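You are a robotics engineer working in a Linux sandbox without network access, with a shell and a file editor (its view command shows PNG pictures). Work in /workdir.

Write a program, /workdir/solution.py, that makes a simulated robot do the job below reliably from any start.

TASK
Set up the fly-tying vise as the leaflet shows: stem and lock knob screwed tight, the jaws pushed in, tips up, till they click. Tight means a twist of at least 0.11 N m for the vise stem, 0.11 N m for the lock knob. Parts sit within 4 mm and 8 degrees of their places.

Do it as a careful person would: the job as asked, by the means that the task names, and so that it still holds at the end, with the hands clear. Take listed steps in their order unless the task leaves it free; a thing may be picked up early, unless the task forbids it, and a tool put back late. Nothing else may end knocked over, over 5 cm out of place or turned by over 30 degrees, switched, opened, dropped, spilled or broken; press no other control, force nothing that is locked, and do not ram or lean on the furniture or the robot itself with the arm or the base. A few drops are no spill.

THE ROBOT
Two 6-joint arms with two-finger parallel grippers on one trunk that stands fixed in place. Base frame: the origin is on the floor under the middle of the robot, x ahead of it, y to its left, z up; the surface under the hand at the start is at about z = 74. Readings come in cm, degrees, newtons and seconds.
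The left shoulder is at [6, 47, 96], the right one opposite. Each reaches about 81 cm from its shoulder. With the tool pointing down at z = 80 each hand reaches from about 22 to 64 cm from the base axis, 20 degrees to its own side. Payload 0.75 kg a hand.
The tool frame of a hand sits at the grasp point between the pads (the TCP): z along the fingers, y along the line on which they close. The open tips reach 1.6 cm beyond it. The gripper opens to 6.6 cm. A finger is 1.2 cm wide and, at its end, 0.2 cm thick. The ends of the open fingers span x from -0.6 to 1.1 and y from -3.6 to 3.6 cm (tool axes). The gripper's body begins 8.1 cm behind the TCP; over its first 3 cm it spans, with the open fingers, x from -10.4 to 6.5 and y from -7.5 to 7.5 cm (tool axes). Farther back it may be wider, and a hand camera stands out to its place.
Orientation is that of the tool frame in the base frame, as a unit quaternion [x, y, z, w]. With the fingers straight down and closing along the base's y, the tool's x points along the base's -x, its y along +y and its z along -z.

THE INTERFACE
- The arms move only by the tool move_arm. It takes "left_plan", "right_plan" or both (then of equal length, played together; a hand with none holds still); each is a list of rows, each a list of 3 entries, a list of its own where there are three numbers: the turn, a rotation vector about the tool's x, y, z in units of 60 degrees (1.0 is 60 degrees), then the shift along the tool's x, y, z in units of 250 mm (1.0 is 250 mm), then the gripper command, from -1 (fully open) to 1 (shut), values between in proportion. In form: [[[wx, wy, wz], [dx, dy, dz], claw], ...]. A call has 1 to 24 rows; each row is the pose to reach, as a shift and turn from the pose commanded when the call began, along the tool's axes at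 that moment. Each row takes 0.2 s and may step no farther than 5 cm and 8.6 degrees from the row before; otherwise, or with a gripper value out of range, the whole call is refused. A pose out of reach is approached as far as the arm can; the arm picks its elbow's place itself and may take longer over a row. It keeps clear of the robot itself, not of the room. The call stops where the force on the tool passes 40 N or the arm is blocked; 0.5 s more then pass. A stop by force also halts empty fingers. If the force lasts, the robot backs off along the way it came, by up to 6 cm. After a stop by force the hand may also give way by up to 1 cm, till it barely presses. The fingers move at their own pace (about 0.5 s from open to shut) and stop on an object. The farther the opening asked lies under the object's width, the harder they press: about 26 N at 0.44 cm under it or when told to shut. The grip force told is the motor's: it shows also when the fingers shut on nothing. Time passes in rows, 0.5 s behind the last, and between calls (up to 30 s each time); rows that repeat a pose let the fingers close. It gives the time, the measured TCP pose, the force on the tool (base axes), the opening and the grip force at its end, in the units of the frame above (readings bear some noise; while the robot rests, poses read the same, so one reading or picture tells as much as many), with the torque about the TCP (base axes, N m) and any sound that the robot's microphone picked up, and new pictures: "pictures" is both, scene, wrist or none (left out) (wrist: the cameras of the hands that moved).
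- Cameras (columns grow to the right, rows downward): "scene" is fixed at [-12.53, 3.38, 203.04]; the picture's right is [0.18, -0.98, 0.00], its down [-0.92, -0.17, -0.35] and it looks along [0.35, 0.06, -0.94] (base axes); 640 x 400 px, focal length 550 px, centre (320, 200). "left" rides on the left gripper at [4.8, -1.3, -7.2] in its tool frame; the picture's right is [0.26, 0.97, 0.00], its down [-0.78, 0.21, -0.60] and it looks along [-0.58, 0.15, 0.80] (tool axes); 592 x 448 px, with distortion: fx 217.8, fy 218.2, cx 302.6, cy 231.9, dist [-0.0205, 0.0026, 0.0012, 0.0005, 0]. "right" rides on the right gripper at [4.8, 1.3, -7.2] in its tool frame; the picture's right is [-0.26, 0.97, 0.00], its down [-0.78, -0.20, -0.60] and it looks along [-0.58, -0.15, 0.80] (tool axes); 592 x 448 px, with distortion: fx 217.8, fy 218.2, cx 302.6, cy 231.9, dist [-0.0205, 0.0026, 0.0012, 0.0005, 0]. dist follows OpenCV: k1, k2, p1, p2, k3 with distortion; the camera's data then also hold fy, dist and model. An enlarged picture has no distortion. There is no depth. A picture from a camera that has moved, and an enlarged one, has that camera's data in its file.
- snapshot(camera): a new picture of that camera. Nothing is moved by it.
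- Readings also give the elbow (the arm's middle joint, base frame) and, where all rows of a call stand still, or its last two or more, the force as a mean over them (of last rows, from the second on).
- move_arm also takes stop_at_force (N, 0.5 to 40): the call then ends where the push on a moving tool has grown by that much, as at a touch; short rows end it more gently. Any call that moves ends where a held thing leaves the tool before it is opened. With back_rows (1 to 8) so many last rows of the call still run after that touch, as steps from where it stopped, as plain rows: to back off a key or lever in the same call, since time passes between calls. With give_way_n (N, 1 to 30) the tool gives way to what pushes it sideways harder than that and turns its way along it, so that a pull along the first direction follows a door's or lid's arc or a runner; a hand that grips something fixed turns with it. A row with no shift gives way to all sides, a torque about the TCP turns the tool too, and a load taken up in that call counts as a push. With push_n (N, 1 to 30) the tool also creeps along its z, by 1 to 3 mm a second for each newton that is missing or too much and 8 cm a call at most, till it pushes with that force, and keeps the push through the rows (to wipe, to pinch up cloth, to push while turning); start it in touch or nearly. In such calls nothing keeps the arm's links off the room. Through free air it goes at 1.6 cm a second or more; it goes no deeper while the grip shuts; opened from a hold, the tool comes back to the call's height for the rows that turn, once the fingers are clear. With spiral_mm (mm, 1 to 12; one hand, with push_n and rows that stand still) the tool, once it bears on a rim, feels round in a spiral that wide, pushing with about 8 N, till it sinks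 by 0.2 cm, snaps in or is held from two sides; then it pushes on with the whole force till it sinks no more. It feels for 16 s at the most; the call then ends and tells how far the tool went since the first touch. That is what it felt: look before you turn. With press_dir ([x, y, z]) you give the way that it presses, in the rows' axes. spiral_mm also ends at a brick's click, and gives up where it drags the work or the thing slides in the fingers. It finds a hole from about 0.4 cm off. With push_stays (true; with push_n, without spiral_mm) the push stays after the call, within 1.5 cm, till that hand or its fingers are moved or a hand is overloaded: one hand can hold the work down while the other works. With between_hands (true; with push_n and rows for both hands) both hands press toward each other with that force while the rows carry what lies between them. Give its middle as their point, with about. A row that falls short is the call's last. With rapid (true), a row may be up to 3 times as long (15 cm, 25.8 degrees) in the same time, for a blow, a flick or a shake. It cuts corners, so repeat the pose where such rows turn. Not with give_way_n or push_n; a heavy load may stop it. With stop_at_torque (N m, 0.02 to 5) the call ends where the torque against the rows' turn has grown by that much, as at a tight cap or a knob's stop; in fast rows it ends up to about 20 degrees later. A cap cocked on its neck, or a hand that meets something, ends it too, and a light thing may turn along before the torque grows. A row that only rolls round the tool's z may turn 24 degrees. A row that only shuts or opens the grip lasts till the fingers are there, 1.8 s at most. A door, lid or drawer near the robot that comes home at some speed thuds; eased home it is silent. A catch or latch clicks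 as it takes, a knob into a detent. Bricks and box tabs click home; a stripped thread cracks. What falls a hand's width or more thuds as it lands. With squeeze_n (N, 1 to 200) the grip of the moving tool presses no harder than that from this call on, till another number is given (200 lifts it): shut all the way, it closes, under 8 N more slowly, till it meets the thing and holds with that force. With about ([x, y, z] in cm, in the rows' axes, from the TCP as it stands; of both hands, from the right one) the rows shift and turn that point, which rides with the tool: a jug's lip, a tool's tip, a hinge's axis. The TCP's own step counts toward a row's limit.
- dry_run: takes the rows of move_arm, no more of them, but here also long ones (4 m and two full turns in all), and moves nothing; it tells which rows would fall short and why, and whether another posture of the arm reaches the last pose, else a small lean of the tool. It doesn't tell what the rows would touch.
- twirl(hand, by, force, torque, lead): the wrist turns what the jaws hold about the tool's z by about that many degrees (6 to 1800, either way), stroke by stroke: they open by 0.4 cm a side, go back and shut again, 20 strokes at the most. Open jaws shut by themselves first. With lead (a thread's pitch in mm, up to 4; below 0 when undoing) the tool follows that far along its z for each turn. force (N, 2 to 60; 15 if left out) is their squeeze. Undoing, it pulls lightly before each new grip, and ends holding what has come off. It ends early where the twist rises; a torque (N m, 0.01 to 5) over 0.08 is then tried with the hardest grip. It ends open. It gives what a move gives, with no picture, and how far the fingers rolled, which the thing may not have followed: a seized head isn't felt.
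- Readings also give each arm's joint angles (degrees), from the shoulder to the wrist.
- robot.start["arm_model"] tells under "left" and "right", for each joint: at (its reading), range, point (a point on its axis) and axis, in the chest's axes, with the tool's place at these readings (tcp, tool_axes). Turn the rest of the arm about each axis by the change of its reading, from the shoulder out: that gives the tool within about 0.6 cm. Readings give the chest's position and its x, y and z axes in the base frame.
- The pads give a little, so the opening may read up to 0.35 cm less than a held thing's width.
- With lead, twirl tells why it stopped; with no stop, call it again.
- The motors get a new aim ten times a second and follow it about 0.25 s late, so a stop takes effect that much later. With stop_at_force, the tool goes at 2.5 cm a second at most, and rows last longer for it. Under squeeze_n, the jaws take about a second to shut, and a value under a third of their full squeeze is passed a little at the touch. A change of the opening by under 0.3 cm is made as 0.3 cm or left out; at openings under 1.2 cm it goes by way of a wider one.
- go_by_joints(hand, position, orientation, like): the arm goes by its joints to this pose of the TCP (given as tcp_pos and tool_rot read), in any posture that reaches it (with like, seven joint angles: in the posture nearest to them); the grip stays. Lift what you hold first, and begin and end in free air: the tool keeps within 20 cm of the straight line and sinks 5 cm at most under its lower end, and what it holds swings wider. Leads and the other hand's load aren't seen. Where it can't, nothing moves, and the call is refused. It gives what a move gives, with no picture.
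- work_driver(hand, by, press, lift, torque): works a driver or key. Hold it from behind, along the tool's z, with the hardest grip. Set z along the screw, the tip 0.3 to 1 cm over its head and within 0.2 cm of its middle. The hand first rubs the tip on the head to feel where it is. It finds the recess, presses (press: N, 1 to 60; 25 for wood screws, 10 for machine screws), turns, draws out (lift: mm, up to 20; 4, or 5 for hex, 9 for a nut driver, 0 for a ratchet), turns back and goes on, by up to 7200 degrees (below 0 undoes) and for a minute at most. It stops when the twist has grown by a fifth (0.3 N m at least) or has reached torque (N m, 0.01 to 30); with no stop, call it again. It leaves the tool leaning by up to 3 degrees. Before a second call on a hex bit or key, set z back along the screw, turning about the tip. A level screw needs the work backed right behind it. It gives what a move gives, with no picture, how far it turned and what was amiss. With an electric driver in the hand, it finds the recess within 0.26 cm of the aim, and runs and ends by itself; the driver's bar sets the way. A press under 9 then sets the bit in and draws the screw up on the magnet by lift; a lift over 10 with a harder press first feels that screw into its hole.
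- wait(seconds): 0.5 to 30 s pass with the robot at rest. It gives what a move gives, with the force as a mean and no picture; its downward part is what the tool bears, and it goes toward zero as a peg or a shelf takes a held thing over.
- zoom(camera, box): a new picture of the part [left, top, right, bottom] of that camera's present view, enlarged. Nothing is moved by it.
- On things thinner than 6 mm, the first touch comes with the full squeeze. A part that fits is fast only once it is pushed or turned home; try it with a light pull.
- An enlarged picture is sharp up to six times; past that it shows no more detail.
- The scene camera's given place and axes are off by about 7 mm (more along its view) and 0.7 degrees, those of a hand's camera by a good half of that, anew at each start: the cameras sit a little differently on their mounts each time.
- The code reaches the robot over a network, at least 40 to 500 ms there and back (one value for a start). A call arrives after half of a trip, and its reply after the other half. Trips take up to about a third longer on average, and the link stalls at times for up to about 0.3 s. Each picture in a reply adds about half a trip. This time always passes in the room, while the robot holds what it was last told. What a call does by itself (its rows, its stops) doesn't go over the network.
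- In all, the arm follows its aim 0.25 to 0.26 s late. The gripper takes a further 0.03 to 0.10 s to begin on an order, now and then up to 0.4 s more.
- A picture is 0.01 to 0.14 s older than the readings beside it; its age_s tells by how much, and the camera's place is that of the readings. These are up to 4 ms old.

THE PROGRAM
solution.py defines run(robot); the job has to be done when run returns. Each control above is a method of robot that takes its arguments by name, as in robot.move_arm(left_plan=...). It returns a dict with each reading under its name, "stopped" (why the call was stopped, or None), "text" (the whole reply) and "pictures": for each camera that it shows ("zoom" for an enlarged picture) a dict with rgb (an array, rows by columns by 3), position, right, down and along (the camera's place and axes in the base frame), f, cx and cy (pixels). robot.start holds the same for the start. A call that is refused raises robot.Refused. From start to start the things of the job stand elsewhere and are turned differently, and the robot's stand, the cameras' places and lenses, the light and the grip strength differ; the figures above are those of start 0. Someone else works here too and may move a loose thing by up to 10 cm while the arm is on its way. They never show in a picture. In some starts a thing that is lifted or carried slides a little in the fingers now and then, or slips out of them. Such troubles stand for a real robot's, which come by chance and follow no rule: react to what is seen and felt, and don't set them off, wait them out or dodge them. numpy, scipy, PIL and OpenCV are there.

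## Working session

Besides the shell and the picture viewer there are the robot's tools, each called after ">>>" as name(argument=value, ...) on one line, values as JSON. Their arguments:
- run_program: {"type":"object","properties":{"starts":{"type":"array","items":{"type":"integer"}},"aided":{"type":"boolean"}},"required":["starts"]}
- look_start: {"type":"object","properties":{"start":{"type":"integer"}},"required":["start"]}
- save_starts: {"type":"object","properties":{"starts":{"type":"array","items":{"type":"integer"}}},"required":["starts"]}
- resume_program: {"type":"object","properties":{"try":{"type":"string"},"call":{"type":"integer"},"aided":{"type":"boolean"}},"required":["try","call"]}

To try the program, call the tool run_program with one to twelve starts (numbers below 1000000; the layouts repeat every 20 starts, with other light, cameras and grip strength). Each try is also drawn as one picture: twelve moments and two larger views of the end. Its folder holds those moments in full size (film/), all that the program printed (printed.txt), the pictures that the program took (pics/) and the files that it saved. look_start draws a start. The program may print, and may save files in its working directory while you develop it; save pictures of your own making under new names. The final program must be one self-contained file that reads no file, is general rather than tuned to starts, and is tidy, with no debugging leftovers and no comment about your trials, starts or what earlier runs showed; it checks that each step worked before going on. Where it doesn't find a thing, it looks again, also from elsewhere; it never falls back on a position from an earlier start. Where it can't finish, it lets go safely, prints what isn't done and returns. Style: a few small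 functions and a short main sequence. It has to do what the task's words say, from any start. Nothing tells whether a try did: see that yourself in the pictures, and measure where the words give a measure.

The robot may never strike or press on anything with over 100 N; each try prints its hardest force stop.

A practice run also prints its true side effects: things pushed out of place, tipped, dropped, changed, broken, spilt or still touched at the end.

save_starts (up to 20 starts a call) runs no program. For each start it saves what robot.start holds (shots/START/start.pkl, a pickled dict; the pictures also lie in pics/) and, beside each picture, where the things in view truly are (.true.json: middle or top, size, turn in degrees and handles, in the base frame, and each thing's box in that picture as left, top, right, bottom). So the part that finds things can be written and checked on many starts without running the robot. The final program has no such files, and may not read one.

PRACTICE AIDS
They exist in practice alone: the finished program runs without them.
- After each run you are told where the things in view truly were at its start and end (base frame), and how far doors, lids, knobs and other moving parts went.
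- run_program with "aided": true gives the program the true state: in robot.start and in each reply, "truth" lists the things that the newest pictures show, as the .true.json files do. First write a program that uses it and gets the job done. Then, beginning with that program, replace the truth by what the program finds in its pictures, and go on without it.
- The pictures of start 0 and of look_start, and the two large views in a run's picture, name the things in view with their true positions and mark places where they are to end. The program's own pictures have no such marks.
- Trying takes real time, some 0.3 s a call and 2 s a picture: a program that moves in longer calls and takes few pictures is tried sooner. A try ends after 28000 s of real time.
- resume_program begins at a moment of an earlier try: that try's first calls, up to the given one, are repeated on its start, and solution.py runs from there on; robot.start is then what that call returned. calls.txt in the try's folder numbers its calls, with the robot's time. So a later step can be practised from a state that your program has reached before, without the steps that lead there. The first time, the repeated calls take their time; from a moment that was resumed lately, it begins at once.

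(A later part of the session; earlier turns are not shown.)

>>> run_program(starts=[152,153,154,155,156,157,158,159,160,161,162,163], aided=true)

```text
start 152: the program ran to its end; ended at 1065 s after 567 calls; force stops 0; side effects: none; picture: runs/049_start152/film.png
truly, at the start (base frame, cm): vise pedestal middle [43.2, 12.6, 75.4], turned 172.0 degrees; clippings dish middle [36.3, 43.9, 75.8], turned -79.0 degrees; spacer sleeve middle [45.7, 0.4, 78.0], turned -108.0 degrees; bobbin cradle middle [39.6, 28.6, 76.5], turned 82.0 degrees; rotary head middle [36.5, -2.5, 75.9], turned 77.0 degrees; vise stem middle [44.4, -10.0, 83.8], turned -85.0 degrees; lock knob middle [37.2, -16.1, 75.2], turned 7.0 degrees; vise jaws middle [42.9, 42.8, 77.2], turned 76.0 degrees; vise stem board middle [39.9, -5.3, 75.0], turned -85.0 degrees; vise jaws board middle [36.9, 42.2, 74.9], turned -79.0 degrees; leaflet middle [67.1, 10.6, 87.3], turned -100.0 degrees
truly, at the end (base frame, cm): vise pedestal middle [43.1, 12.5, 75.4], turned 172.0 degrees; clippings dish middle [42.8, 12.4, 79.6], turned 170.0 degrees; spacer sleeve middle [39.1, 13.0, 83.9], turned -49.0 degrees; bobbin cradle middle [42.3, 7.9, 89.3], turned 122.0 degrees; rotary head middle [38.6, 11.8, 91.4], turned -10.0 degrees; vise stem middle [39.1, 13.1, 84.6], turned -97.0 degrees; lock knob middle [39.1, 13.1, 93.3], turned 93.0 degrees; vise jaws middle [45.3, 12.3, 92.0], turned 77.0 degrees; vise jaws board middle [36.9, 42.2, 74.9], turned -79.0 degrees
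wall 1606 cpu 190

start 153: the program ran to its end; ended at 1478 s after 742 calls; force stops 0; side effects: none; picture: runs/049_start153/film.png
truly, at the start (base frame, cm): vise pedestal middle [35.5, 14.6, 75.4], turned 100.0 degrees; clippings dish middle [52.6, 36.4, 75.4], turned 179.0 degrees; spacer sleeve middle [32.6, 0.4, 77.2], turned 41.0 degrees; bobbin cradle middle [32.4, 36.9, 77.2], turned -78.0 degrees; rotary head middle [37.8, -6.9, 75.9], turned 77.0 degrees; vise stem middle [44.7, -15.3, 83.8], turned -92.0 degrees; lock knob middle [35.7, -16.0, 75.5], turned -92.0 degrees; vise jaws middle [44.5, 38.9, 77.2], turned 88.0 degrees; vise stem board middle [40.9, -10.2, 75.0], turned -92.0 degrees; vise jaws board middle [38.5, 38.2, 74.9], turned -78.0 degrees; leaflet middle [66.4, 5.1, 87.3], turned -83.0 degrees
truly, at the end (base frame, cm): vise pedestal middle [35.8, 14.8, 75.4], turned 98.0 degrees; clippings dish middle [36.0, 15.1, 79.6], turned 102.0 degrees; spacer sleeve middle [35.3, 18.8, 83.9], turned 24.0 degrees; bobbin cradle middle [31.0, 14.4, 89.3], turned 47.0 degrees; rotary head middle [33.8, 18.8, 91.4], turned -76.0 degrees; vise stem middle [35.2, 18.8, 84.6], turned -163.0 degrees; lock knob middle [35.2, 18.8, 93.3], turned -164.0 degrees; vise jaws middle [36.9, 12.8, 92.0], turned -160.0 degrees; vise jaws board middle [38.5, 38.2, 74.9], turned -78.0 degrees
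wall 1817 cpu 175

start 154: the program ran to its end; ended at 1011 s after 637 calls; force stops 0; side effects: none; picture: runs/049_start154/film.png
truly, at the start (base frame, cm): vise pedestal middle [47.9, 12.7, 75.4], turned -153.0 degrees; clippings dish middle [58.9, 40.0, 75.0], turned -42.0 degrees; spacer sleeve middle [48.0, -0.4, 78.0], turned -150.0 degrees; bobbin cradle middle [36.9, 37.4, 77.2], turned -88.0 degrees; rotary head middle [41.3, -7.0, 75.9], turned 90.0 degrees; vise stem middle [50.3, -13.0, 83.8], turned -75.0 degrees; lock knob middle [42.4, -13.8, 75.5], turned -58.0 degrees; vise jaws middle [49.1, 37.2, 77.2], turned 83.0 degrees; vise stem board middle [45.2, -9.2, 75.0], turned -75.0 degrees; vise jaws board middle [43.1, 37.6, 74.9], turned -88.0 degrees; leaflet middle [71.2, 10.7, 87.3], turned -95.0 degrees
truly, at the end (base frame, cm): vise pedestal middle [47.8, 12.7, 75.4], turned -154.0 degrees; clippings dish middle [47.4, 12.9, 79.6], turned -148.0 degrees; spacer sleeve middle [44.2, 10.9, 83.9], turned 120.0 degrees; bobbin cradle middle [49.8, 8.4, 89.3], turned 156.0 degrees; rotary head middle [44.7, 9.6, 91.4], turned 29.0 degrees; vise stem middle [44.2, 10.9, 84.6], turned 34.0 degrees; lock knob middle [44.2, 10.9, 93.3], turned -123.0 degrees; vise jaws middle [49.4, 14.4, 92.0], turned 112.0 degrees; vise jaws board middle [43.1, 37.6, 74.9], turned -88.0 degrees
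wall 1473 cpu 182

start 155: the program ran to its end; ended at 1549 s after 943 calls; force stops 0; side effects: none; picture: runs/049_start155/film.png
truly, at the start (base frame, cm): vise pedestal middle [41.3, 9.4, 75.4], turned -31.0 degrees; clippings dish middle [37.7, 33.6, 75.8], turned -97.0 degrees; spacer sleeve middle [43.9, -8.9, 78.0], turned -92.0 degrees; bobbin cradle middle [31.5, 32.7, 77.2], turned -97.0 degrees; rotary head middle [36.2, -10.5, 75.9], turned 71.0 degrees; vise stem middle [43.1, -18.9, 83.8], turned -92.0 degrees; lock knob middle [34.8, -24.4, 75.2], turned -6.0 degrees; vise jaws middle [43.5, 30.5, 77.2], turned 74.0 degrees; vise stem board middle [39.3, -13.8, 75.0], turned -92.0 degrees; vise jaws board middle [37.7, 31.9, 74.9], turned -97.0 degrees; leaflet middle [65.3, 10.7, 87.3], turned -100.0 degrees
truly, at the end (base frame, cm): vise pedestal middle [41.4, 10.4, 75.4], turned -26.0 degrees; clippings dish middle [41.7, 10.4, 79.6], turned -29.0 degrees; spacer sleeve middle [44.9, 8.6, 83.9], turned -106.0 degrees; bobbin cradle middle [43.6, 14.6, 89.3], turned -77.0 degrees; rotary head middle [45.7, 9.8, 91.4], turned 147.0 degrees; vise stem middle [45.0, 8.6, 84.6], turned 73.0 degrees; lock knob middle [45.0, 8.6, 93.3], turned 154.0 degrees; vise jaws middle [39.0, 10.5, 92.0], turned -111.0 degrees; vise jaws board middle [37.7, 31.9, 74.9], turned -97.0 degrees
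TROUBLE the cradle catches on the stem
TROUBLE the cradle lies badly in the hand
TROUBLE the left arm was stopped: stopped in row 18 (left hand): the arm was blocked; the commanded pose is now the measured one
TROUBLE the grip on the knob has slipped
TROUBLE the right arm was stopped: stopped in row 1 (left hand): the held thing left the tool; the commanded pose is now the measured one
wall 2457 cpu 278

start 156: the program ran to its end; ended at 1238 s after 601 calls; force stops 0; side effects: none; picture: runs/049_start156/film.png
truly, at the start (base frame, cm): vise pedestal middle [45.1, 11.5, 75.4], turned 19.0 degrees; clippings dish middle [41.6, 38.3, 75.8], turned -125.0 degrees; spacer sleeve middle [42.9, -15.2, 78.0], turned -6.0 degrees; bobbin cradle middle [55.7, 46.9, 76.1], turned -81.0 degrees; rotary head middle [40.6, -7.2, 75.9], turned 77.0 degrees; vise stem middle [47.9, -15.2, 83.8], turned -89.0 degrees; lock knob middle [49.8, 0.8, 74.7], turned -19.0 degrees; vise jaws middle [45.4, 32.8, 77.2], turned 37.0 degrees; vise stem board middle [43.8, -10.3, 75.0], turned -89.0 degrees; vise jaws board middle [40.8, 36.7, 74.9], turned -125.0 degrees; leaflet middle [68.3, 4.9, 87.3], turned -83.0 degrees
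truly, at the end (base frame, cm): vise pedestal middle [45.2, 11.9, 75.4], turned 20.0 degrees; clippings dish middle [45.4, 12.1, 79.6], turned 19.0 degrees; spacer sleeve middle [48.9, 13.3, 83.9], turned -78.0 degrees; bobbin cradle middle [43.7, 16.4, 89.3], turned -31.0 degrees; rotary head middle [48.8, 14.6, 91.4], turned -168.0 degrees; vise stem middle [48.9, 13.3, 84.6], turned 21.0 degrees; lock knob middle [48.9, 13.3, 93.3], turned -146.0 degrees; vise jaws middle [43.1, 11.0, 92.0], turned -80.0 degrees; vise jaws board middle [40.8, 36.8, 74.9], turned -125.0 degrees
TROUBLE the grip on the dish missed
TROUBLE the knob is not where it was
wall 2202 cpu 416

start 157: the program ran to its end; ended at 1158 s after 766 calls; force stops 0; side effects: none; picture: runs/049_start157/film.png
truly, at the start (base frame, cm): vise pedestal middle [36.3, 16.0, 75.4], turned -178.0 degrees; clippings dish middle [53.7, 48.2, 75.0], turned 66.0 degrees; spacer sleeve middle [44.9, 4.7, 78.0], turned -106.0 degrees; bobbin cradle middle [34.9, 43.8, 76.9], turned -171.0 degrees; rotary head middle [36.0, 0.1, 75.9], turned 69.0 degrees; vise stem middle [42.7, -8.4, 83.8], turned -93.0 degrees; lock knob middle [37.5, -10.9, 75.5], turned -93.0 degrees; vise jaws middle [43.9, 41.8, 77.2], turned 77.0 degrees; vise stem board middle [38.9, -3.2, 75.0], turned -93.0 degrees; leaflet middle [66.0, 11.9, 87.3], turned -76.0 degrees; vise jaws board middle [38.0, 42.9, 74.9], turned -95.0 degrees
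truly, at the end (base frame, cm): vise pedestal middle [35.7, 15.2, 75.4], turned -173.0 degrees; clippings dish middle [35.4, 15.4, 79.6], turned -171.0 degrees; spacer sleeve middle [31.8, 14.7, 83.9], turned -131.0 degrees; bobbin cradle middle [36.0, 10.4, 89.3], turned 134.0 degrees; rotary head middle [31.9, 13.4, 91.4], turned 11.0 degrees; vise stem middle [31.8, 14.8, 84.6], turned -73.0 degrees; lock knob middle [31.8, 14.8, 93.3], turned -22.0 degrees; vise jaws middle [37.7, 16.7, 92.0], turned -67.0 degrees; vise jaws board middle [38.0, 42.9, 74.9], turned -95.0 degrees
TROUBLE the left arm was stopped: stopped in row 1 (left hand): the held thing left the tool; the commanded pose is now the measured one
TROUBLE the grip on the knob has slipped
TROUBLE the grip on the knob has slipped
TROUBLE the grip on the knob has slipped
wall 1581 cpu 185

start 158: the program ran to its end; ended at 1208 s after 720 calls; force stops 0; side effects: none; picture: runs/049_start158/film.png
truly, at the start (base frame, cm): vise pedestal middle [42.7, 1.1, 75.4], turned -178.0 degrees; clippings dish middle [41.1, 28.3, 75.8], turned -90.0 degrees; spacer sleeve middle [50.2, -11.7, 78.0], turned 12.0 degrees; bobbin cradle middle [41.5, 14.1, 76.5], turned 144.0 degrees; rotary head middle [43.2, -16.5, 75.9], turned 75.0 degrees; vise stem middle [50.1, -24.9, 83.8], turned -92.0 degrees; lock knob middle [39.8, -24.0, 75.5], turned -17.0 degrees; vise jaws middle [47.3, 26.0, 77.2], turned 75.0 degrees; vise jaws board middle [41.3, 26.5, 74.9], turned -90.0 degrees; vise stem board middle [46.2, -19.8, 75.0], turned -92.0 degrees; leaflet middle [65.8, 6.6, 87.3], turned -90.0 degrees
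truly, at the end (base frame, cm): vise pedestal middle [41.6, 2.3, 75.4], turned -178.0 degrees; clippings dish middle [41.4, 2.2, 79.6], turned -178.0 degrees; spacer sleeve middle [37.7, 2.1, 83.9], turned 14.0 degrees; bobbin cradle middle [41.7, -2.4, 89.3], turned 132.0 degrees; rotary head middle [37.2, 0.8, 91.4], turned -10.0 degrees; vise stem middle [37.7, 2.2, 84.6], turned -94.0 degrees; lock knob middle [37.7, 2.2, 93.3], turned 127.0 degrees; vise jaws middle [43.8, 1.8, 92.0], turned 80.0 degrees; vise jaws board middle [41.3, 26.6, 74.9], turned -90.0 degrees; vise stem board middle [46.3, -19.8, 75.0], turned -92.0 degrees
TROUBLE the left arm was stopped: stopped in row 3 (left hand): the held thing left the tool; the commanded pose is now the measured one
TROUBLE the left arm was stopped: stopped in row 4 (left hand): the held thing left the tool; the commanded pose is now the measured one
TROUBLE the grip on the knob has slipped
wall 1879 cpu 257

start 159: the program ran to its end; ended at 1029 s after 546 calls; force stops 0; side effects: none; picture: runs/049_start159/film.png
truly, at the start (base frame, cm): vise pedestal middle [41.1, 16.8, 75.4], turned -89.0 degrees; clippings dish middle [40.3, 41.9, 75.8], turned -105.0 degrees; spacer sleeve middle [29.8, 1.6, 77.2], turned 3.0 degrees; bobbin cradle middle [34.1, 41.8, 77.2], turned -105.0 degrees; rotary head middle [41.2, -1.5, 75.9], turned 59.0 degrees; vise stem middle [45.1, -11.6, 83.8], turned -110.0 degrees; lock knob middle [33.5, -11.4, 75.5], turned -157.0 degrees; vise jaws middle [45.7, 38.0, 77.2], turned 66.0 degrees; vise stem board middle [43.0, -5.5, 75.0], turned -110.0 degrees; vise jaws board middle [40.0, 40.1, 74.9], turned -105.0 degrees; leaflet middle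 [65.9, 25.0, 87.3], turned -88.0 degrees
truly, at the end (base frame, cm): vise pedestal middle [41.0, 16.6, 75.4], turned -91.0 degrees; clippings dish middle [40.8, 16.3, 79.6], turned -89.0 degrees; spacer sleeve middle [40.9, 12.6, 83.9], turned 25.0 degrees; bobbin cradle middle [45.7, 16.4, 89.3], turned -142.0 degrees; rotary head middle [42.2, 12.2, 91.4], turned 78.0 degrees; vise stem middle [40.9, 12.6, 84.6], turned -91.0 degrees; lock knob middle [40.9, 12.6, 93.3], turned 133.0 degrees; vise jaws middle [41.1, 18.8, 92.0], turned 162.0 degrees; vise jaws board middle [40.3, 40.1, 74.9], turned -104.0 degrees
TROUBLE the left arm was stopped: stopped in row 5 (left hand): the held thing left the tool; the commanded pose is now the measured one
wall 1520 cpu 204

start 160: the program ran to its end; ended at 1429 s after 772 calls; force stops 0; side effects: none; picture: runs/049_start160/film.png
truly, at the start (base frame, cm): vise pedestal middle [41.8, 15.5, 75.4], turned 6.0 degrees; clippings dish middle [31.7, 41.0, 75.8], turned -59.0 degrees; spacer sleeve middle [45.4, 0.1, 74.9], turned 92.0 degrees; bobbin cradle middle [43.2, 32.5, 76.5], turned -161.0 degrees; rotary head middle [30.9, -1.3, 75.9], turned 76.0 degrees; vise stem middle [38.0, -9.5, 83.8], turned -90.0 degrees; lock knob middle [37.4, -19.4, 74.7], turned 163.0 degrees; vise jaws middle [38.3, 42.2, 77.2], turned 98.0 degrees; vise stem board middle [34.0, -4.5, 75.0], turned -90.0 degrees; leaflet middle [62.1, 16.3, 87.3], turned -88.0 degrees; vise jaws board middle [32.8, 39.6, 74.9], turned -59.0 degrees
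truly, at the end (base frame, cm): vise pedestal middle [42.3, 16.5, 75.4], turned 8.0 degrees; clippings dish middle [42.6, 16.5, 79.6], turned 7.0 degrees; spacer sleeve middle [46.2, 17.0, 83.9], turned -139.0 degrees; bobbin cradle middle [41.8, 21.1, 89.3], turned -43.0 degrees; rotary head middle [46.3, 18.4, 91.4], turned -175.0 degrees; vise stem middle [46.3, 17.0, 84.6], turned -164.0 degrees; lock knob middle [46.3, 17.0, 93.3], turned 94.0 degrees; vise jaws middle [40.3, 15.3, 92.0], turned 109.0 degrees; vise jaws board middle [32.8, 39.6, 74.9], turned -59.0 degrees
wall 1825 cpu 175

start 161: the program ran to its end; ended at 1004 s after 542 calls; force stops 0; side effects: none; picture: runs/049_start161/film.png
truly, at the start (base frame, cm): vise pedestal middle [40.5, 14.0, 75.4], turned -98.0 degrees; clippings dish middle [37.4, 36.7, 75.8], turned 117.0 degrees; spacer sleeve middle [34.5, 0.9, 77.2], turned -72.0 degrees; bobbin cradle middle [52.6, 26.3, 76.1], turned 100.0 degrees; rotary head middle [37.0, -6.9, 75.9], turned 77.0 degrees; vise stem middle [44.5, -14.8, 83.8], turned -88.0 degrees; lock knob middle [45.1, -1.4, 75.5], turned -99.0 degrees; vise jaws middle [44.2, 41.6, 77.2], turned 77.0 degrees; leaflet middle [66.6, 13.6, 87.3], turned -90.0 degrees; vise jaws board middle [38.1, 41.6, 74.9], turned -84.0 degrees; vise stem board middle [40.3, -9.9, 75.0], turned -88.0 degrees
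truly, at the end (base frame, cm): vise pedestal middle [37.1, 13.7, 75.4], turned -123.0 degrees; clippings dish middle [36.8, 13.5, 79.6], turned -121.0 degrees; spacer sleeve middle [34.9, 10.3, 83.9], turned 159.0 degrees; bobbin cradle middle [40.9, 11.2, 89.3], turned -171.0 degrees; rotary head middle [35.8, 9.3, 91.4], turned 53.0 degrees; vise stem middle [34.9, 10.3, 84.6], turned -122.0 degrees; lock knob middle [34.9, 10.3, 93.3], turned 81.0 degrees; vise jaws middle [38.2, 15.5, 92.0], turned 143.0 degrees; vise jaws board middle [38.2, 41.6, 74.9], turned -84.0 degrees
TROUBLE the left arm was stopped: stopped in row 6 (left hand): the arm was blocked; the commanded pose is now the measured one
TROUBLE the grip on the knob has slipped
wall 1499 cpu 202

start 162: the program ran to its end; ended at 1131 s after 687 calls; force stops 0; side effects: none; picture: runs/049_start162/film.png
truly, at the start (base frame, cm): vise pedestal middle [43.8, 4.7, 75.4], turned 170.0 degrees; clippings dish middle [36.1, 31.4, 75.8], turned -68.0 degrees; spacer sleeve middle [50.4, -8.6, 75.3], turned -78.0 degrees; bobbin cradle middle [31.1, 27.6, 77.2], turned -68.0 degrees; rotary head middle [36.4, -12.3, 75.9], turned 82.0 degrees; vise stem middle [44.8, -19.2, 83.8], turned -81.0 degrees; lock knob middle [42.1, -10.3, 75.5], turned -179.0 degrees; vise jaws middle [42.7, 31.6, 77.2], turned 103.0 degrees; vise stem board middle [40.0, -14.9, 75.0], turned -81.0 degrees; vise jaws board middle [36.9, 29.9, 74.9], turned -68.0 degrees; leaflet middle [67.1, 5.9, 87.3], turned -95.0 degrees
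truly, at the end (base frame, cm): vise pedestal middle [43.1, 4.0, 75.4], turned 173.0 degrees; clippings dish middle [42.8, 4.1, 79.6], turned 174.0 degrees; spacer sleeve middle [39.1, 4.5, 83.9], turned -161.0 degrees; bobbin cradle middle [42.5, -0.6, 89.3], turned 123.0 degrees; rotary head middle [38.8, 3.2, 91.4], turned -7.0 degrees; vise stem middle [39.1, 4.5, 84.6], turned 0.0 degrees; lock knob middle [39.1, 4.5, 93.3], turned 106.0 degrees; vise jaws middle [45.3, 4.6, 92.0], turned -85.0 degrees; vise jaws board middle [36.9, 29.9, 74.9], turned -68.0 degrees
wall 1757 cpu 222

start 163: the program ran to its end; ended at 1180 s after 601 calls; force stops 0; side effects: none; picture: runs/049_start163/film.png
truly, at the start (base frame, cm): vise pedestal middle [43.1, 12.0, 75.4], turned 69.0 degrees; clippings dish middle [38.7, 38.4, 75.8], turned -82.0 degrees; spacer sleeve middle [42.5, 1.3, 75.7], turned 6.0 degrees; bobbin cradle middle [46.1, 26.3, 76.5], turned 179.0 degrees; rotary head middle [35.2, -7.8, 75.9], turned 79.0 degrees; vise stem middle [42.4, -15.8, 83.8], turned -89.0 degrees; lock knob middle [33.5, -17.0, 75.5], turned -89.0 degrees; vise jaws middle [45.2, 36.9, 77.2], turned 74.0 degrees; vise stem board middle [38.4, -10.9, 75.0], turned -89.0 degrees; vise jaws board middle [39.2, 36.7, 74.9], turned -82.0 degrees; leaflet middle [66.8, 18.8, 87.3], turned -94.0 degrees
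truly, at the end (base frame, cm): vise pedestal middle [43.1, 12.0, 75.4], turned 69.0 degrees; clippings dish middle [43.2, 12.2, 79.6], turned 69.0 degrees; spacer sleeve middle [44.6, 15.7, 83.9], turned -173.0 degrees; bobbin cradle middle [38.8, 13.8, 89.3], turned 19.0 degrees; rotary head middle [43.5, 16.6, 91.4], turned -126.0 degrees; vise stem middle [44.6, 15.7, 84.6], turned -112.0 degrees; lock knob middle [44.6, 15.7, 93.3], turned -156.0 degrees; vise jaws middle [42.2, 10.0, 92.0], turned -180.0 degrees; vise jaws board middle [39.2, 36.7, 74.9], turned -82.0 degrees
TROUBLE the left arm was stopped: stopped in row 11 (left hand): the held thing left the tool; the commanded pose is now the measured one
TROUBLE the vise cannot be steadied
wall 1766 cpu 249
```

```bash
cd /workdir; for d in runs/049_start*; do echo "== $d"; grep -h "] straddle\|hand yaw\|fresh yaw\|UNSCREW\|] tight\|TROUBLE\|MOVED\|SURPRISE\|END" $d/log.txt | sed -E 's/\[[-0-9. e]+\] (\[[-0-9. e]+\])  TRUE/\1 TRUE/; s/TRUE ped \([^)]*; ([-0-9.]+)\)/ped \1/; s/\[ *[-0-9.]+ +[-0-9.]+ +[-0-9.]+ *\] yaw/yaw/g; s/ tilt [0-9.]+//g; s/; the commanded.*//' | cut -c1-190; grep -B1 "hand yaw" $d/log.txt | grep "] turn" | cut -d' ' -f3-6 | tr '\n' ';'; echo; done
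```

```text
== runs/049_start152
[58 116s] straddle [ 0.01  0.   -0.08  0.1  -0.07  0.97] ped 173.0 stem yaw -90
[117 211s] hand yaw 3.8
[119 212s] fresh yaw 4.4  ped 172.0 stem yaw -85
[123 221s] tight stem False {'stem'} [ 0.01 -0.01  1.76 -0.02 -0.07  5.48]  ped 172.0 stem yaw -85 jaws yaw 84 dish yaw -71 cradle yaw 90
[345 653s] straddle [ 0.05  0.01 -0.05 -0.98 -0.59  0.23] ped 172.0 knob yaw 128
[420 784s] hand yaw -33.7
[422 785s] fresh yaw -33.6  ped 172.0 stem yaw -89
[426 793s] tight knob False {'knob'} [ -0.01  -0.01  18.8    0.17   0.01 -31.06]  ped 172.0 knob yaw 102 stem yaw -89 jaws yaw 76 dish yaw 179 cradle yaw 131
[507 937s] straddle [ 0.01 -0.01 -0.61  0.03 -0.07 -0.24] ped 172.0 knob yaw 102
[523 957s] hand yaw -1.5
[525 958s] fresh yaw -1.8  ped 172.0 stem yaw -89
[530 967s] tight knob False {'knob'} [ 0.02 -0.03 18.53  0.03  0.02 -1.89]  ped 172.0 knob yaw 101 stem yaw -89 jaws yaw 85 dish yaw 178 cradle yaw 136
[567 1065s] END  ped 172.0 stem yaw -89 dish yaw 178 sleeve yaw -41 cradle yaw 130 head yaw -2 knob yaw 101 jaws yaw 85
turn 1436 twist 0.23;turn 2200 twist 0.28;turn 2207 twist 0.25;
== runs/049_start153
[73 158s] straddle [ 0.   -0.02  0.01  0.08  0.02  0.07] ped 101.0 stem yaw 89
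[133 266s] hand yaw 3.5
[135 267s] fresh yaw 4.2  ped 100.0 stem yaw 95
[135 267s] UNSCREW 4.2
[190 378s] straddle [ 0.01  0.02  0.01  0.01 -0.02 26.61] ped 99.0 stem yaw -154
[252 487s] hand yaw 11.8
[254 489s] fresh yaw 12.5  ped 99.0 stem yaw -168
[254 489s] UNSCREW 12.5
[306 593s] straddle [ 0.03 -0.   -0.01 -0.05 -0.03 26.16] ped 99.0 stem yaw -65
[366 698s] hand yaw 8.8
[368 700s] fresh yaw 8.5  ped 98.0 stem yaw -81
[372 709s] tight stem False {'stem'} [0.   0.01 1.79 0.01 0.04 8.49]  ped 98.0 stem yaw -81 jaws yaw 170 dish yaw -99 cradle yaw 4
[557 1097s] straddle [-0.02  0.04 -0.01  0.03  0.3   0.35] ped 99.0 knob yaw -66
[631 1237s] hand yaw -7.3
[633 1239s] fresh yaw -6.2  ped 98.0 stem yaw -81
[637 1247s] tight knob False {'knob'} [ 0.03  0.   18.52  0.01  0.02 -6.89]  ped 98.0 knob yaw -81 stem yaw -81 jaws yaw 105 dish yaw -176 cradle yaw 133
[716 1427s] straddle [-0.06  0.01 -0.62  0.16 -0.36 -0.37] ped 98.0 knob yaw -81
[729 1443s] hand yaw 4.7
[731 1445s] fresh yaw 4.5  ped 98.0 stem yaw -81
[735 1453s] tight knob False {'knob'} [-0.02 -0.01 18.52  0.   -0.01  4.34]  ped 98.0 knob yaw -82 stem yaw -81 jaws yaw -78 dish yaw -176 cradle yaw 129
[742 1478s] END  ped 98.0 stem yaw -81 dish yaw -176 sleeve yaw 106 cradle yaw 129 head yaw 6 knob yaw -82 jaws yaw -78
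turn 1436 twist 0.24;turn 1454 twist 0.22;turn 1454 twist 0.24;turn 2170 twist 0.20;turn 2174 twist 0.16;
== runs/049_start154
[61 109s] straddle [ 0.   -0.01 -0.06 -0.03  0.02 -0.25] ped -153.0 stem yaw -91
[124 196s] hand yaw 3.7
[126 197s] fresh yaw 3.6  ped -153.0 stem yaw -86
[126 197s] UNSCREW 3.6
[178 279s] straddle [ 0.   -0.02  0.01 -0.1   0.18 25.75] ped -153.0 stem yaw 25
[240 363s] hand yaw 5.0
[242 364s] fresh yaw 5.9  ped -154.0 stem yaw 8
[246 371s] tight stem False {'stem'} [-0.   -0.01  1.79 -0.07  0.21  7.28]  ped -154.0 stem yaw 8 jaws yaw 57 dish yaw -68 cradle yaw -114
[429 677s] straddle [-0.02  0.02 -0.01  1.04  0.05  0.37] ped -153.0 knob yaw -127
[501 784s] hand yaw -8.7
[503 785s] fresh yaw -8.9  ped -154.0 stem yaw 8
[507 793s] tight knob False {'knob'} [-0.    0.   18.54  0.05  0.23 -7.89]  ped -154.0 knob yaw -144 stem yaw 8 jaws yaw 50 dish yaw -175 cradle yaw 136
[582 910s] straddle [-0.03 -0.02 -0.59  0.35  0.2   0.17] ped -154.0 knob yaw -144
[598 924s] hand yaw -14.7
[600 924s] fresh yaw -15.0  ped -154.0 stem yaw 8
[604 932s] tight knob False {'knob'} [ -0.    -0.01  18.55   0.05   0.21 -13.47]  ped -154.0 knob yaw -149 stem yaw 8 jaws yaw 86 dish yaw -174 cradle yaw 136
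[637 1011s] END  ped -154.0 stem yaw 8 dish yaw -174 sleeve yaw 94 cradle yaw 130 head yaw 3 knob yaw -149 jaws yaw 86
turn 1436 twist 0.25;turn 1460 twist 0.29;turn 2176 twist 0.22;turn 2201 twist 0.30;
== runs/049_start155
[59 106s] straddle [ 0.02  0.01 -0.03  0.1  -0.33 -0.04] ped -31.0 stem yaw 89
[124 198s] hand yaw -10.0
[126 199s] fresh yaw -9.8  ped -31.0 stem yaw 80
[126 199s] UNSCREW -9.8
[180 286s] straddle [-0.03 -0.01 -0.03 -0.01  0.21 25.93] ped -31.0 stem yaw -155
[243 376s] hand yaw 12.1
[245 377s] fresh yaw 12.1  ped -31.0 stem yaw -168
[245 377s] UNSCREW 12.1
[300 467s] straddle [-0.03  0.   -0.03 -0.    0.16 27.22] ped -31.0 stem yaw -64
[369 564s] hand yaw 15.1
[371 565s] fresh yaw 14.9  ped -31.0 stem yaw -76
[375 573s] tight stem False {'stem'} [-0.01 -0.01  1.79 -0.02  0.1  14.94]  ped -31.0 stem yaw -76 jaws yaw -75 dish yaw 114 cradle yaw 114
[507 800s] TROUBLE the cradle catches on the stem
[518 810s] TROUBLE the cradle lies badly in the hand
[526 859s] TROUBLE the left arm was stopped: stopped in row 18 (left hand): the arm was blocked
[660 1125s] straddle [ 0.03 -0.06 -0.01  0.77 -1.02  0.23] ped -27.0 knob yaw 45
[744 1252s] hand yaw -39.1
[746 1254s] fresh yaw -39.4  ped -27.0 stem yaw -80
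[750 1261s] tight knob False {'knob'} [  0.03  -0.02  18.54  -0.02   0.02 -38.1 ]  ped -27.0 knob yaw 6 stem yaw -80 jaws yaw -89 dish yaw 177 cradle yaw 126
[842 1402s] straddle [-0.03 -0.03 -0.61  0.25 -0.25 -0.19] ped -27.0 knob yaw 6
[867 1425s] TROUBLE the grip on the knob has slipped
[870 1428s] TROUBLE the right arm was stopped: stopped in row 1 (left hand): the held thing left the tool
[889 1454s] straddle [-0.02  0.02 -0.59  0.1   0.46 -0.28] ped -26.0 knob yaw 0
[904 1470s] hand yaw 8.8
[906 1472s] fresh yaw 8.7  ped -26.0 stem yaw -81
[910 1479s] tight knob False {'knob'} [ 0.    0.   18.47  0.07  0.25  9.76]  ped -26.0 knob yaw 0 stem yaw -81 jaws yaw 95 dish yaw 176 cradle yaw 123
[943 1549s] END  ped -26.0 stem yaw -81 dish yaw 177 sleeve yaw 100 cradle yaw 129 head yaw -7 knob yaw 0 jaws yaw 95
turn 1450 twist 0.21;turn 1456 twist 0.28;turn 1452 twist 0.23;turn 2212 twist 0.24;turn 2266 twist 0.30;
== runs/049_start156
[58 112s] straddle [ 0.01 -0.    0.04 -0.14  0.11 -1.04] ped 18.0 stem yaw 179
[121 207s] hand yaw 6.1
[123 209s] fresh yaw 4.0  ped 20.0 stem yaw -174
[127 217s] tight stem False {'stem'} [-0.   -0.    1.79  0.07  0.05  4.35]  ped 20.0 stem yaw -174 jaws yaw -163 dish yaw 35 cradle yaw 79
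[209 505s] SURPRISE dish [ 35.35   1.58  74.01   0.69   0.25 165.71] {'dish': ([30.7, 4.5, 75.0], 91.0, 0)}
[216 519s] TROUBLE the grip on the dish missed
[363 808s] TROUBLE the knob is not where it was
[413 933s] straddle [ 0.05 -0.1   0.01 -0.97 -0.32 -0.32] ped 21.0 knob yaw 38
[493 1061s] hand yaw -25.7
[495 1062s] fresh yaw -25.1  ped 21.0 stem yaw -175
[499 1071s] tight knob False {'knob'} [ -0.    -0.02  18.58   0.    -0.02 -25.42]  ped 21.0 knob yaw 19 stem yaw -175 jaws yaw -167 dish yaw -177 cradle yaw 131
[573 1196s] straddle [ 0.01 -0.   -0.6  -0.38  0.25  0.49] ped 20.0 knob yaw 19
[587 1209s] hand yaw 0.4
[589 1210s] fresh yaw 0.5  ped 20.0 stem yaw -179
[594 1218s] tight knob False {'knob'} [-0.02  0.01 18.55 -0.01 -0.04  3.96]  ped 20.0 knob yaw 14 stem yaw -179 jaws yaw 80 dish yaw 179 cradle yaw 129
[601 1238s] END  ped 20.0 stem yaw -179 dish yaw 179 sleeve yaw 82 cradle yaw 129 head yaw -8 knob yaw 14 jaws yaw 80
turn 1432 twist 0.21;turn 2190 twist 0.22;turn 2197 twist 0.23;
== runs/049_start157
[66 126s] straddle [ 0.    0.   -0.08 -0.2  -0.07 -0.35] ped -179.0 stem yaw 179
[130 214s] hand yaw -5.9
[132 215s] fresh yaw -6.3  ped -179.0 stem yaw 179
[132 215s] UNSCREW -6.3
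[187 301s] straddle [ 0.01 -0.03 -0.05 -0.16  0.22 27.91] ped -178.0 stem yaw -64
[251 385s] hand yaw 10.3
[253 386s] fresh yaw 10.8  ped -179.0 stem yaw -78
[257 393s] tight stem False {'stem'} [-0.   -0.    1.71  0.11  0.18 11.28]  ped -179.0 stem yaw -78 jaws yaw 76 dish yaw 65 cradle yaw -172
[368 587s] TROUBLE the left arm was stopped: stopped in row 1 (left hand): the held thing left the tool
[456 730s] straddle [-0.03 -0.01  0.03 -0.26 -0.37  0.05] ped -179.0 knob yaw -1
[537 844s] TROUBLE the grip on the knob has slipped
[557 873s] straddle [ 0.07  0.1  -0.71  0.49 -0.24 -0.21] ped -179.0 knob yaw -22
[577 892s] hand yaw -7.1
[579 893s] fresh yaw -7.5  ped -179.0 stem yaw -80
[583 900s] tight knob False {'knob'} [ 0.01 -0.03 18.55  0.04  0.03 -9.87]  ped -179.0 knob yaw -24 stem yaw -80 jaws yaw 65 dish yaw -177 cradle yaw 130
[661 1026s] straddle [-0.02 -0.02 -0.6   0.1   0.    0.45] ped -179.0 knob yaw -23
[677 1039s] TROUBLE the grip on the knob has slipped
[697 1066s] straddle [ 0.03  0.   -0.62  0.56 -0.21 -0.4 ] ped -173.0 knob yaw -25
[720 1086s] TROUBLE the grip on the knob has slipped
[739 1114s] straddle [ 0.01  0.01 -0.62  0.21 -0.24 -0.47] ped -173.0 knob yaw -29
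[752 1126s] hand yaw 12.1
[754 1127s] fresh yaw 11.9  ped -173.0 stem yaw -80
[758 1135s] tight knob False {'knob'} [-0.01 -0.01 19.    0.27 -0.07 14.34]  ped -173.0 knob yaw -29 stem yaw -80 jaws yaw -74 dish yaw -178 cradle yaw 127
[766 1158s] END  ped -173.0 stem yaw -80 dish yaw -178 sleeve yaw -138 cradle yaw 127 head yaw 4 knob yaw -29 jaws yaw -74
turn 1446 twist 0.24;turn 1462 twist 0.26;turn 2231 twist 0.27;turn 2346 twist 0.31;
== runs/049_start158
[106 181s] straddle [ 0.    0.02  0.   -0.14  0.24 -5.23] ped -177.0 stem yaw -97
[167 268s] hand yaw 1.3
[169 269s] fresh yaw 2.2  ped -179.0 stem yaw -88
[173 277s] tight stem False {'stem'} [ 0.05  0.    1.69 -0.16  0.01  1.4 ]  ped -179.0 stem yaw -88 jaws yaw 74 dish yaw -91 cradle yaw 143
[254 426s] TROUBLE the left arm was stopped: stopped in row 3 (left hand): the held thing left the tool
[274 475s] TROUBLE the left arm was stopped: stopped in row 4 (left hand): the held thing left the tool
[383 680s] straddle [ 0.02 -0.01  0.02 -0.16 -0.1   0.1 ] ped -179.0 knob yaw -83
[405 708s] TROUBLE the grip on the knob has slipped
[497 849s] straddle [ 0.04  0.04 -0.02 -0.41 -0.34  0.17] ped -179.0 knob yaw 155
[581 981s] hand yaw -31.0
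[583 982s] fresh yaw -31.2  ped -179.0 stem yaw -89
[587 989s] tight knob False {'knob'} [ -0.01  -0.    18.44   0.01   0.   -31.77]  ped -179.0 knob yaw 135 stem yaw -89 jaws yaw 71 dish yaw -178 cradle yaw 133
[671 1122s] straddle [ 0.   -0.05 -0.59  0.33  0.03  0.31] ped -178.0 knob yaw 135
[686 1136s] hand yaw -8.0
[688 1136s] fresh yaw -7.8  ped -178.0 stem yaw -96
[692 1144s] tight knob False {'knob'} [-0.01  0.01 18.56 -0.   -0.01 -8.69]  ped -178.0 knob yaw 125 stem yaw -96 jaws yaw 77 dish yaw 174 cradle yaw 127
[720 1208s] END  ped -178.0 stem yaw -96 dish yaw -180 sleeve yaw 12 cradle yaw 130 head yaw -12 knob yaw 125 jaws yaw 78
turn 1432 twist 0.26;turn 2190 twist 0.25;turn 2201 twist 0.27;
== runs/049_start159
[72 148s] straddle [ 0.03  0.01 -0.06 -0.08 -0.23 -2.39] ped -89.0 stem yaw 176
[131 242s] hand yaw -0.8
[133 243s] fresh yaw -0.3  ped -90.0 stem yaw -179
[137 251s] tight stem False {'stem'} [-0.   -0.    1.79 -0.04  0.    1.28]  ped -90.0 stem yaw -179 jaws yaw -24 dish yaw 165 cradle yaw 165
[216 411s] TROUBLE the left arm was stopped: stopped in row 5 (left hand): the held thing left the tool
[328 636s] straddle [ 0.04  0.05 -0.03  0.76  0.64 -0.12] ped -90.0 knob yaw 64
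[407 770s] hand yaw -28.5
[409 772s] fresh yaw -28.0  ped -91.0 stem yaw -179
[413 780s] tight knob False {'knob'} [  0.01   0.01  18.52  -0.01   0.   -26.74]  ped -91.0 knob yaw 47 stem yaw -179 jaws yaw -31 dish yaw -176 cradle yaw 133
[497 929s] straddle [ 0.04 -0.02 -0.6   0.02  0.47 -0.38] ped -91.0 knob yaw 47
[510 942s] hand yaw 0.2
[512 943s] fresh yaw 0.2  ped -91.0 stem yaw -180
[516 951s] tight knob False {'knob'} [ 0.01  0.01 18.58 -0.03 -0.01 -0.23]  ped -91.0 knob yaw 44 stem yaw -180 jaws yaw 74 dish yaw -177 cradle yaw 133
[546 1029s] END  ped -91.0 stem yaw -180 dish yaw -178 sleeve yaw -64 cradle yaw 129 head yaw -11 knob yaw 44 jaws yaw 73
turn 1438 twist 0.25;turn 2190 twist 0.21;turn 2194 twist 0.24;
== runs/049_start160
[62 128s] straddle [ 0.   -0.03 -0.09 -0.08  0.11 -8.17] ped 6.0 stem yaw 171
[121 223s] hand yaw -5.0
[123 225s] fresh yaw -5.1  ped 6.0 stem yaw 176
[123 225s] UNSCREW -5.1
[175 324s] straddle [-0.   -0.02 -0.11  0.08  0.09 26.58] ped 7.0 stem yaw -65
[238 426s] hand yaw 13.5
[240 428s] fresh yaw 13.0  ped 7.0 stem yaw -76
[240 428s] UNSCREW 13.0
[295 532s] straddle [-0.01  0.01 -0.02  0.04  0.03 26.18] ped 6.0 stem yaw 25
[357 633s] hand yaw 12.0
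[359 634s] fresh yaw 9.9  ped 9.0 stem yaw 11
[364 644s] tight stem False {'stem'} [-0.01  0.01  1.8   0.01  0.01 13.78]  ped 9.0 stem yaw 11 jaws yaw -91 dish yaw 112 cradle yaw 10
[555 1037s] straddle [-0.01  0.12 -0.06 -0.01  1.61 -0.3 ] ped 8.0 knob yaw -66
[629 1166s] hand yaw -18.6
[631 1167s] fresh yaw -18.3  ped 8.0 stem yaw 8
[635 1175s] tight knob False {'knob'} [  0.01   0.    18.52  -0.01   0.03 -18.48]  ped 8.0 knob yaw -93 stem yaw 8 jaws yaw -89 dish yaw -178 cradle yaw 126
[705 1298s] straddle [ 0.   -0.   -0.61 -0.25 -0.06 -0.29] ped 8.0 knob yaw -93
[717 1312s] hand yaw 8.2
[719 1313s] fresh yaw 8.1  ped 8.0 stem yaw 8
[724 1322s] tight knob False {'knob'} [ 0.    0.01 18.54 -0.    0.03  9.05]  ped 8.0 knob yaw -94 stem yaw 8 jaws yaw -79 dish yaw 179 cradle yaw 124
[772 1429s] END  ped 8.0 stem yaw 8 dish yaw 179 sleeve yaw 33 cradle yaw 129 head yaw -3 knob yaw -94 jaws yaw -79
turn 1436 twist 0.24;turn 1454 twist 0.22;turn 1454 twist 0.22;turn 2188 twist 0.28;turn 2190 twist 0.32;
== runs/049_start161
[56 113s] straddle [ 0.02  0.01 -0.1  -0.28 -0.03  2.47] ped -98.0 stem yaw -179
[114 204s] hand yaw 5.2
[116 205s] fresh yaw 7.0  ped -100.0 stem yaw -174
[120 213s] tight stem False {'stem'} [-0.01 -0.    1.78 -0.06  0.06  6.33]  ped -100.0 stem yaw -174 jaws yaw -3 dish yaw 37 cradle yaw 20
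[262 527s] TROUBLE the left arm was stopped: stopped in row 6 (left hand): the arm was blocked
[328 652s] straddle [ 0.01 -0.12  0.03  0.49  0.81  0.05] ped -123.0 knob yaw 113
[343 670s] TROUBLE the grip on the knob has slipped
[364 706s] straddle [-0.02  0.04 -0.06  0.93 -0.7  -0.46] ped -123.0 knob yaw 113
[438 825s] hand yaw 9.7
[440 827s] fresh yaw 9.5  ped -123.0 stem yaw -179
[444 835s] tight knob False {'knob'} [-0.    0.01 18.53 -0.14 -0.11 14.34]  ped -123.0 knob yaw 25 stem yaw -179 jaws yaw 20 dish yaw -179 cradle yaw 129
[516 958s] straddle [ 0.02 -0.   -0.59  0.15  0.06  0.07] ped -123.0 knob yaw 25
[529 972s] hand yaw -1.6
[531 973s] fresh yaw -1.6  ped -123.0 stem yaw -179
[535 980s] tight knob False {'knob'} [-0.01  0.   18.5  -0.03 -0.07  0.44]  ped -123.0 knob yaw 24 stem yaw -179 jaws yaw 86 dish yaw -178 cradle yaw 132
[542 1004s] END  ped -123.0 stem yaw -179 dish yaw -178 sleeve yaw 102 cradle yaw 132 head yaw -4 knob yaw 24 jaws yaw 86
turn 1438 twist 0.22;turn 2246 twist 0.31;turn 2250 twist 0.23;
== runs/049_start162
[67 114s] straddle [ 0.    0.01 -0.06  0.06 -0.11  2.01] ped 170.0 stem yaw -91
[132 205s] hand yaw -7.7
[134 206s] fresh yaw -9.4  ped 171.0 stem yaw -99
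[134 206s] UNSCREW -9.4
[195 308s] straddle [ 0.01 -0.03 -0.02 -0.14  0.03 24.79] ped 172.0 stem yaw 24
[257 393s] hand yaw 10.8
[259 394s] fresh yaw 9.2  ped 173.0 stem yaw 9
[263 402s] tight stem False {'stem'} [ 0.   -0.01  1.81 -0.05  0.11  8.74]  ped 173.0 stem yaw 9 jaws yaw 110 dish yaw -61 cradle yaw -61
[435 714s] straddle [ 0.05  0.16 -0.03  0.71 -0.18  0.11] ped 173.0 knob yaw 139
[510 826s] hand yaw -21.1
[512 827s] fresh yaw -21.2  ped 173.0 stem yaw 7
[516 835s] tight knob False {'knob'} [  0.01  -0.01  18.55   0.03   0.   -20.82]  ped 173.0 knob yaw 113 stem yaw 7 jaws yaw 104 dish yaw -179 cradle yaw 131
[660 1089s] straddle [ 0.02  0.02 -0.62 -0.17  0.37 -0.06] ped 173.0 knob yaw 114
[673 1101s] hand yaw 9.0
[675 1102s] fresh yaw 9.0  ped 173.0 stem yaw 7
[680 1110s] tight knob False {'knob'} [-0.01 -0.01 18.78  0.06 -0.06 11.46]  ped 173.0 knob yaw 113 stem yaw 7 jaws yaw -78 dish yaw -179 cradle yaw 130
[687 1131s] END  ped 173.0 stem yaw 7 dish yaw -179 sleeve yaw -154 cradle yaw 130 head yaw 0 knob yaw 113 jaws yaw -78
turn 1450 twist 0.21;turn 1454 twist 0.20;turn 2190 twist 0.29;turn 2192 twist 0.28;
== runs/049_start163
[57 116s] straddle [ 0.02  0.01 -0.04  0.15 -0.14  0.01] ped 69.0 stem yaw -2
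[114 204s] hand yaw 4.0
[116 205s] fresh yaw 3.9  ped 69.0 stem yaw 3
[120 213s] tight stem False {'stem'} [ 0.    0.    1.78  0.03 -0.01  4.04]  ped 69.0 stem yaw 3 jaws yaw -175 dish yaw 29 cradle yaw -70
[132 241s] TROUBLE the left arm was stopped: stopped in row 11 (left hand): the held thing left the tool
[339 677s] straddle [ 0.01  0.1  -0.03  0.57  0.19  0.47] ped 69.0 knob yaw -10
[417 806s] hand yaw -25.6
[419 807s] fresh yaw -26.0  ped 69.0 stem yaw 0
[423 815s] tight knob False {'knob'} [  0.02   0.02  18.56  -0.02   0.03 -25.99]  ped 69.0 knob yaw -40 stem yaw 0 jaws yaw -172 dish yaw 173 cradle yaw 120
[448 863s] TROUBLE the vise cannot be steadied
[506 980s] straddle [ 0.01  0.   -0.63 -0.24  0.43  0.25] ped 69.0 knob yaw -40
[519 994s] hand yaw -2.1
[521 996s] fresh yaw -2.2  ped 69.0 stem yaw -2
[525 1004s] tight knob False {'knob'} [-0.01 -0.02 18.51  0.03  0.01 -1.75]  ped 69.0 knob yaw -45 stem yaw -2 jaws yaw -70 dish yaw 168 cradle yaw 114
[601 1180s] END  ped 69.0 stem yaw -1 dish yaw -180 sleeve yaw -62 cradle yaw 130 head yaw -15 knob yaw -45 jaws yaw -69
turn 1432 twist 0.26;turn 2192 twist 0.23;turn 2196 twist 0.29;
```

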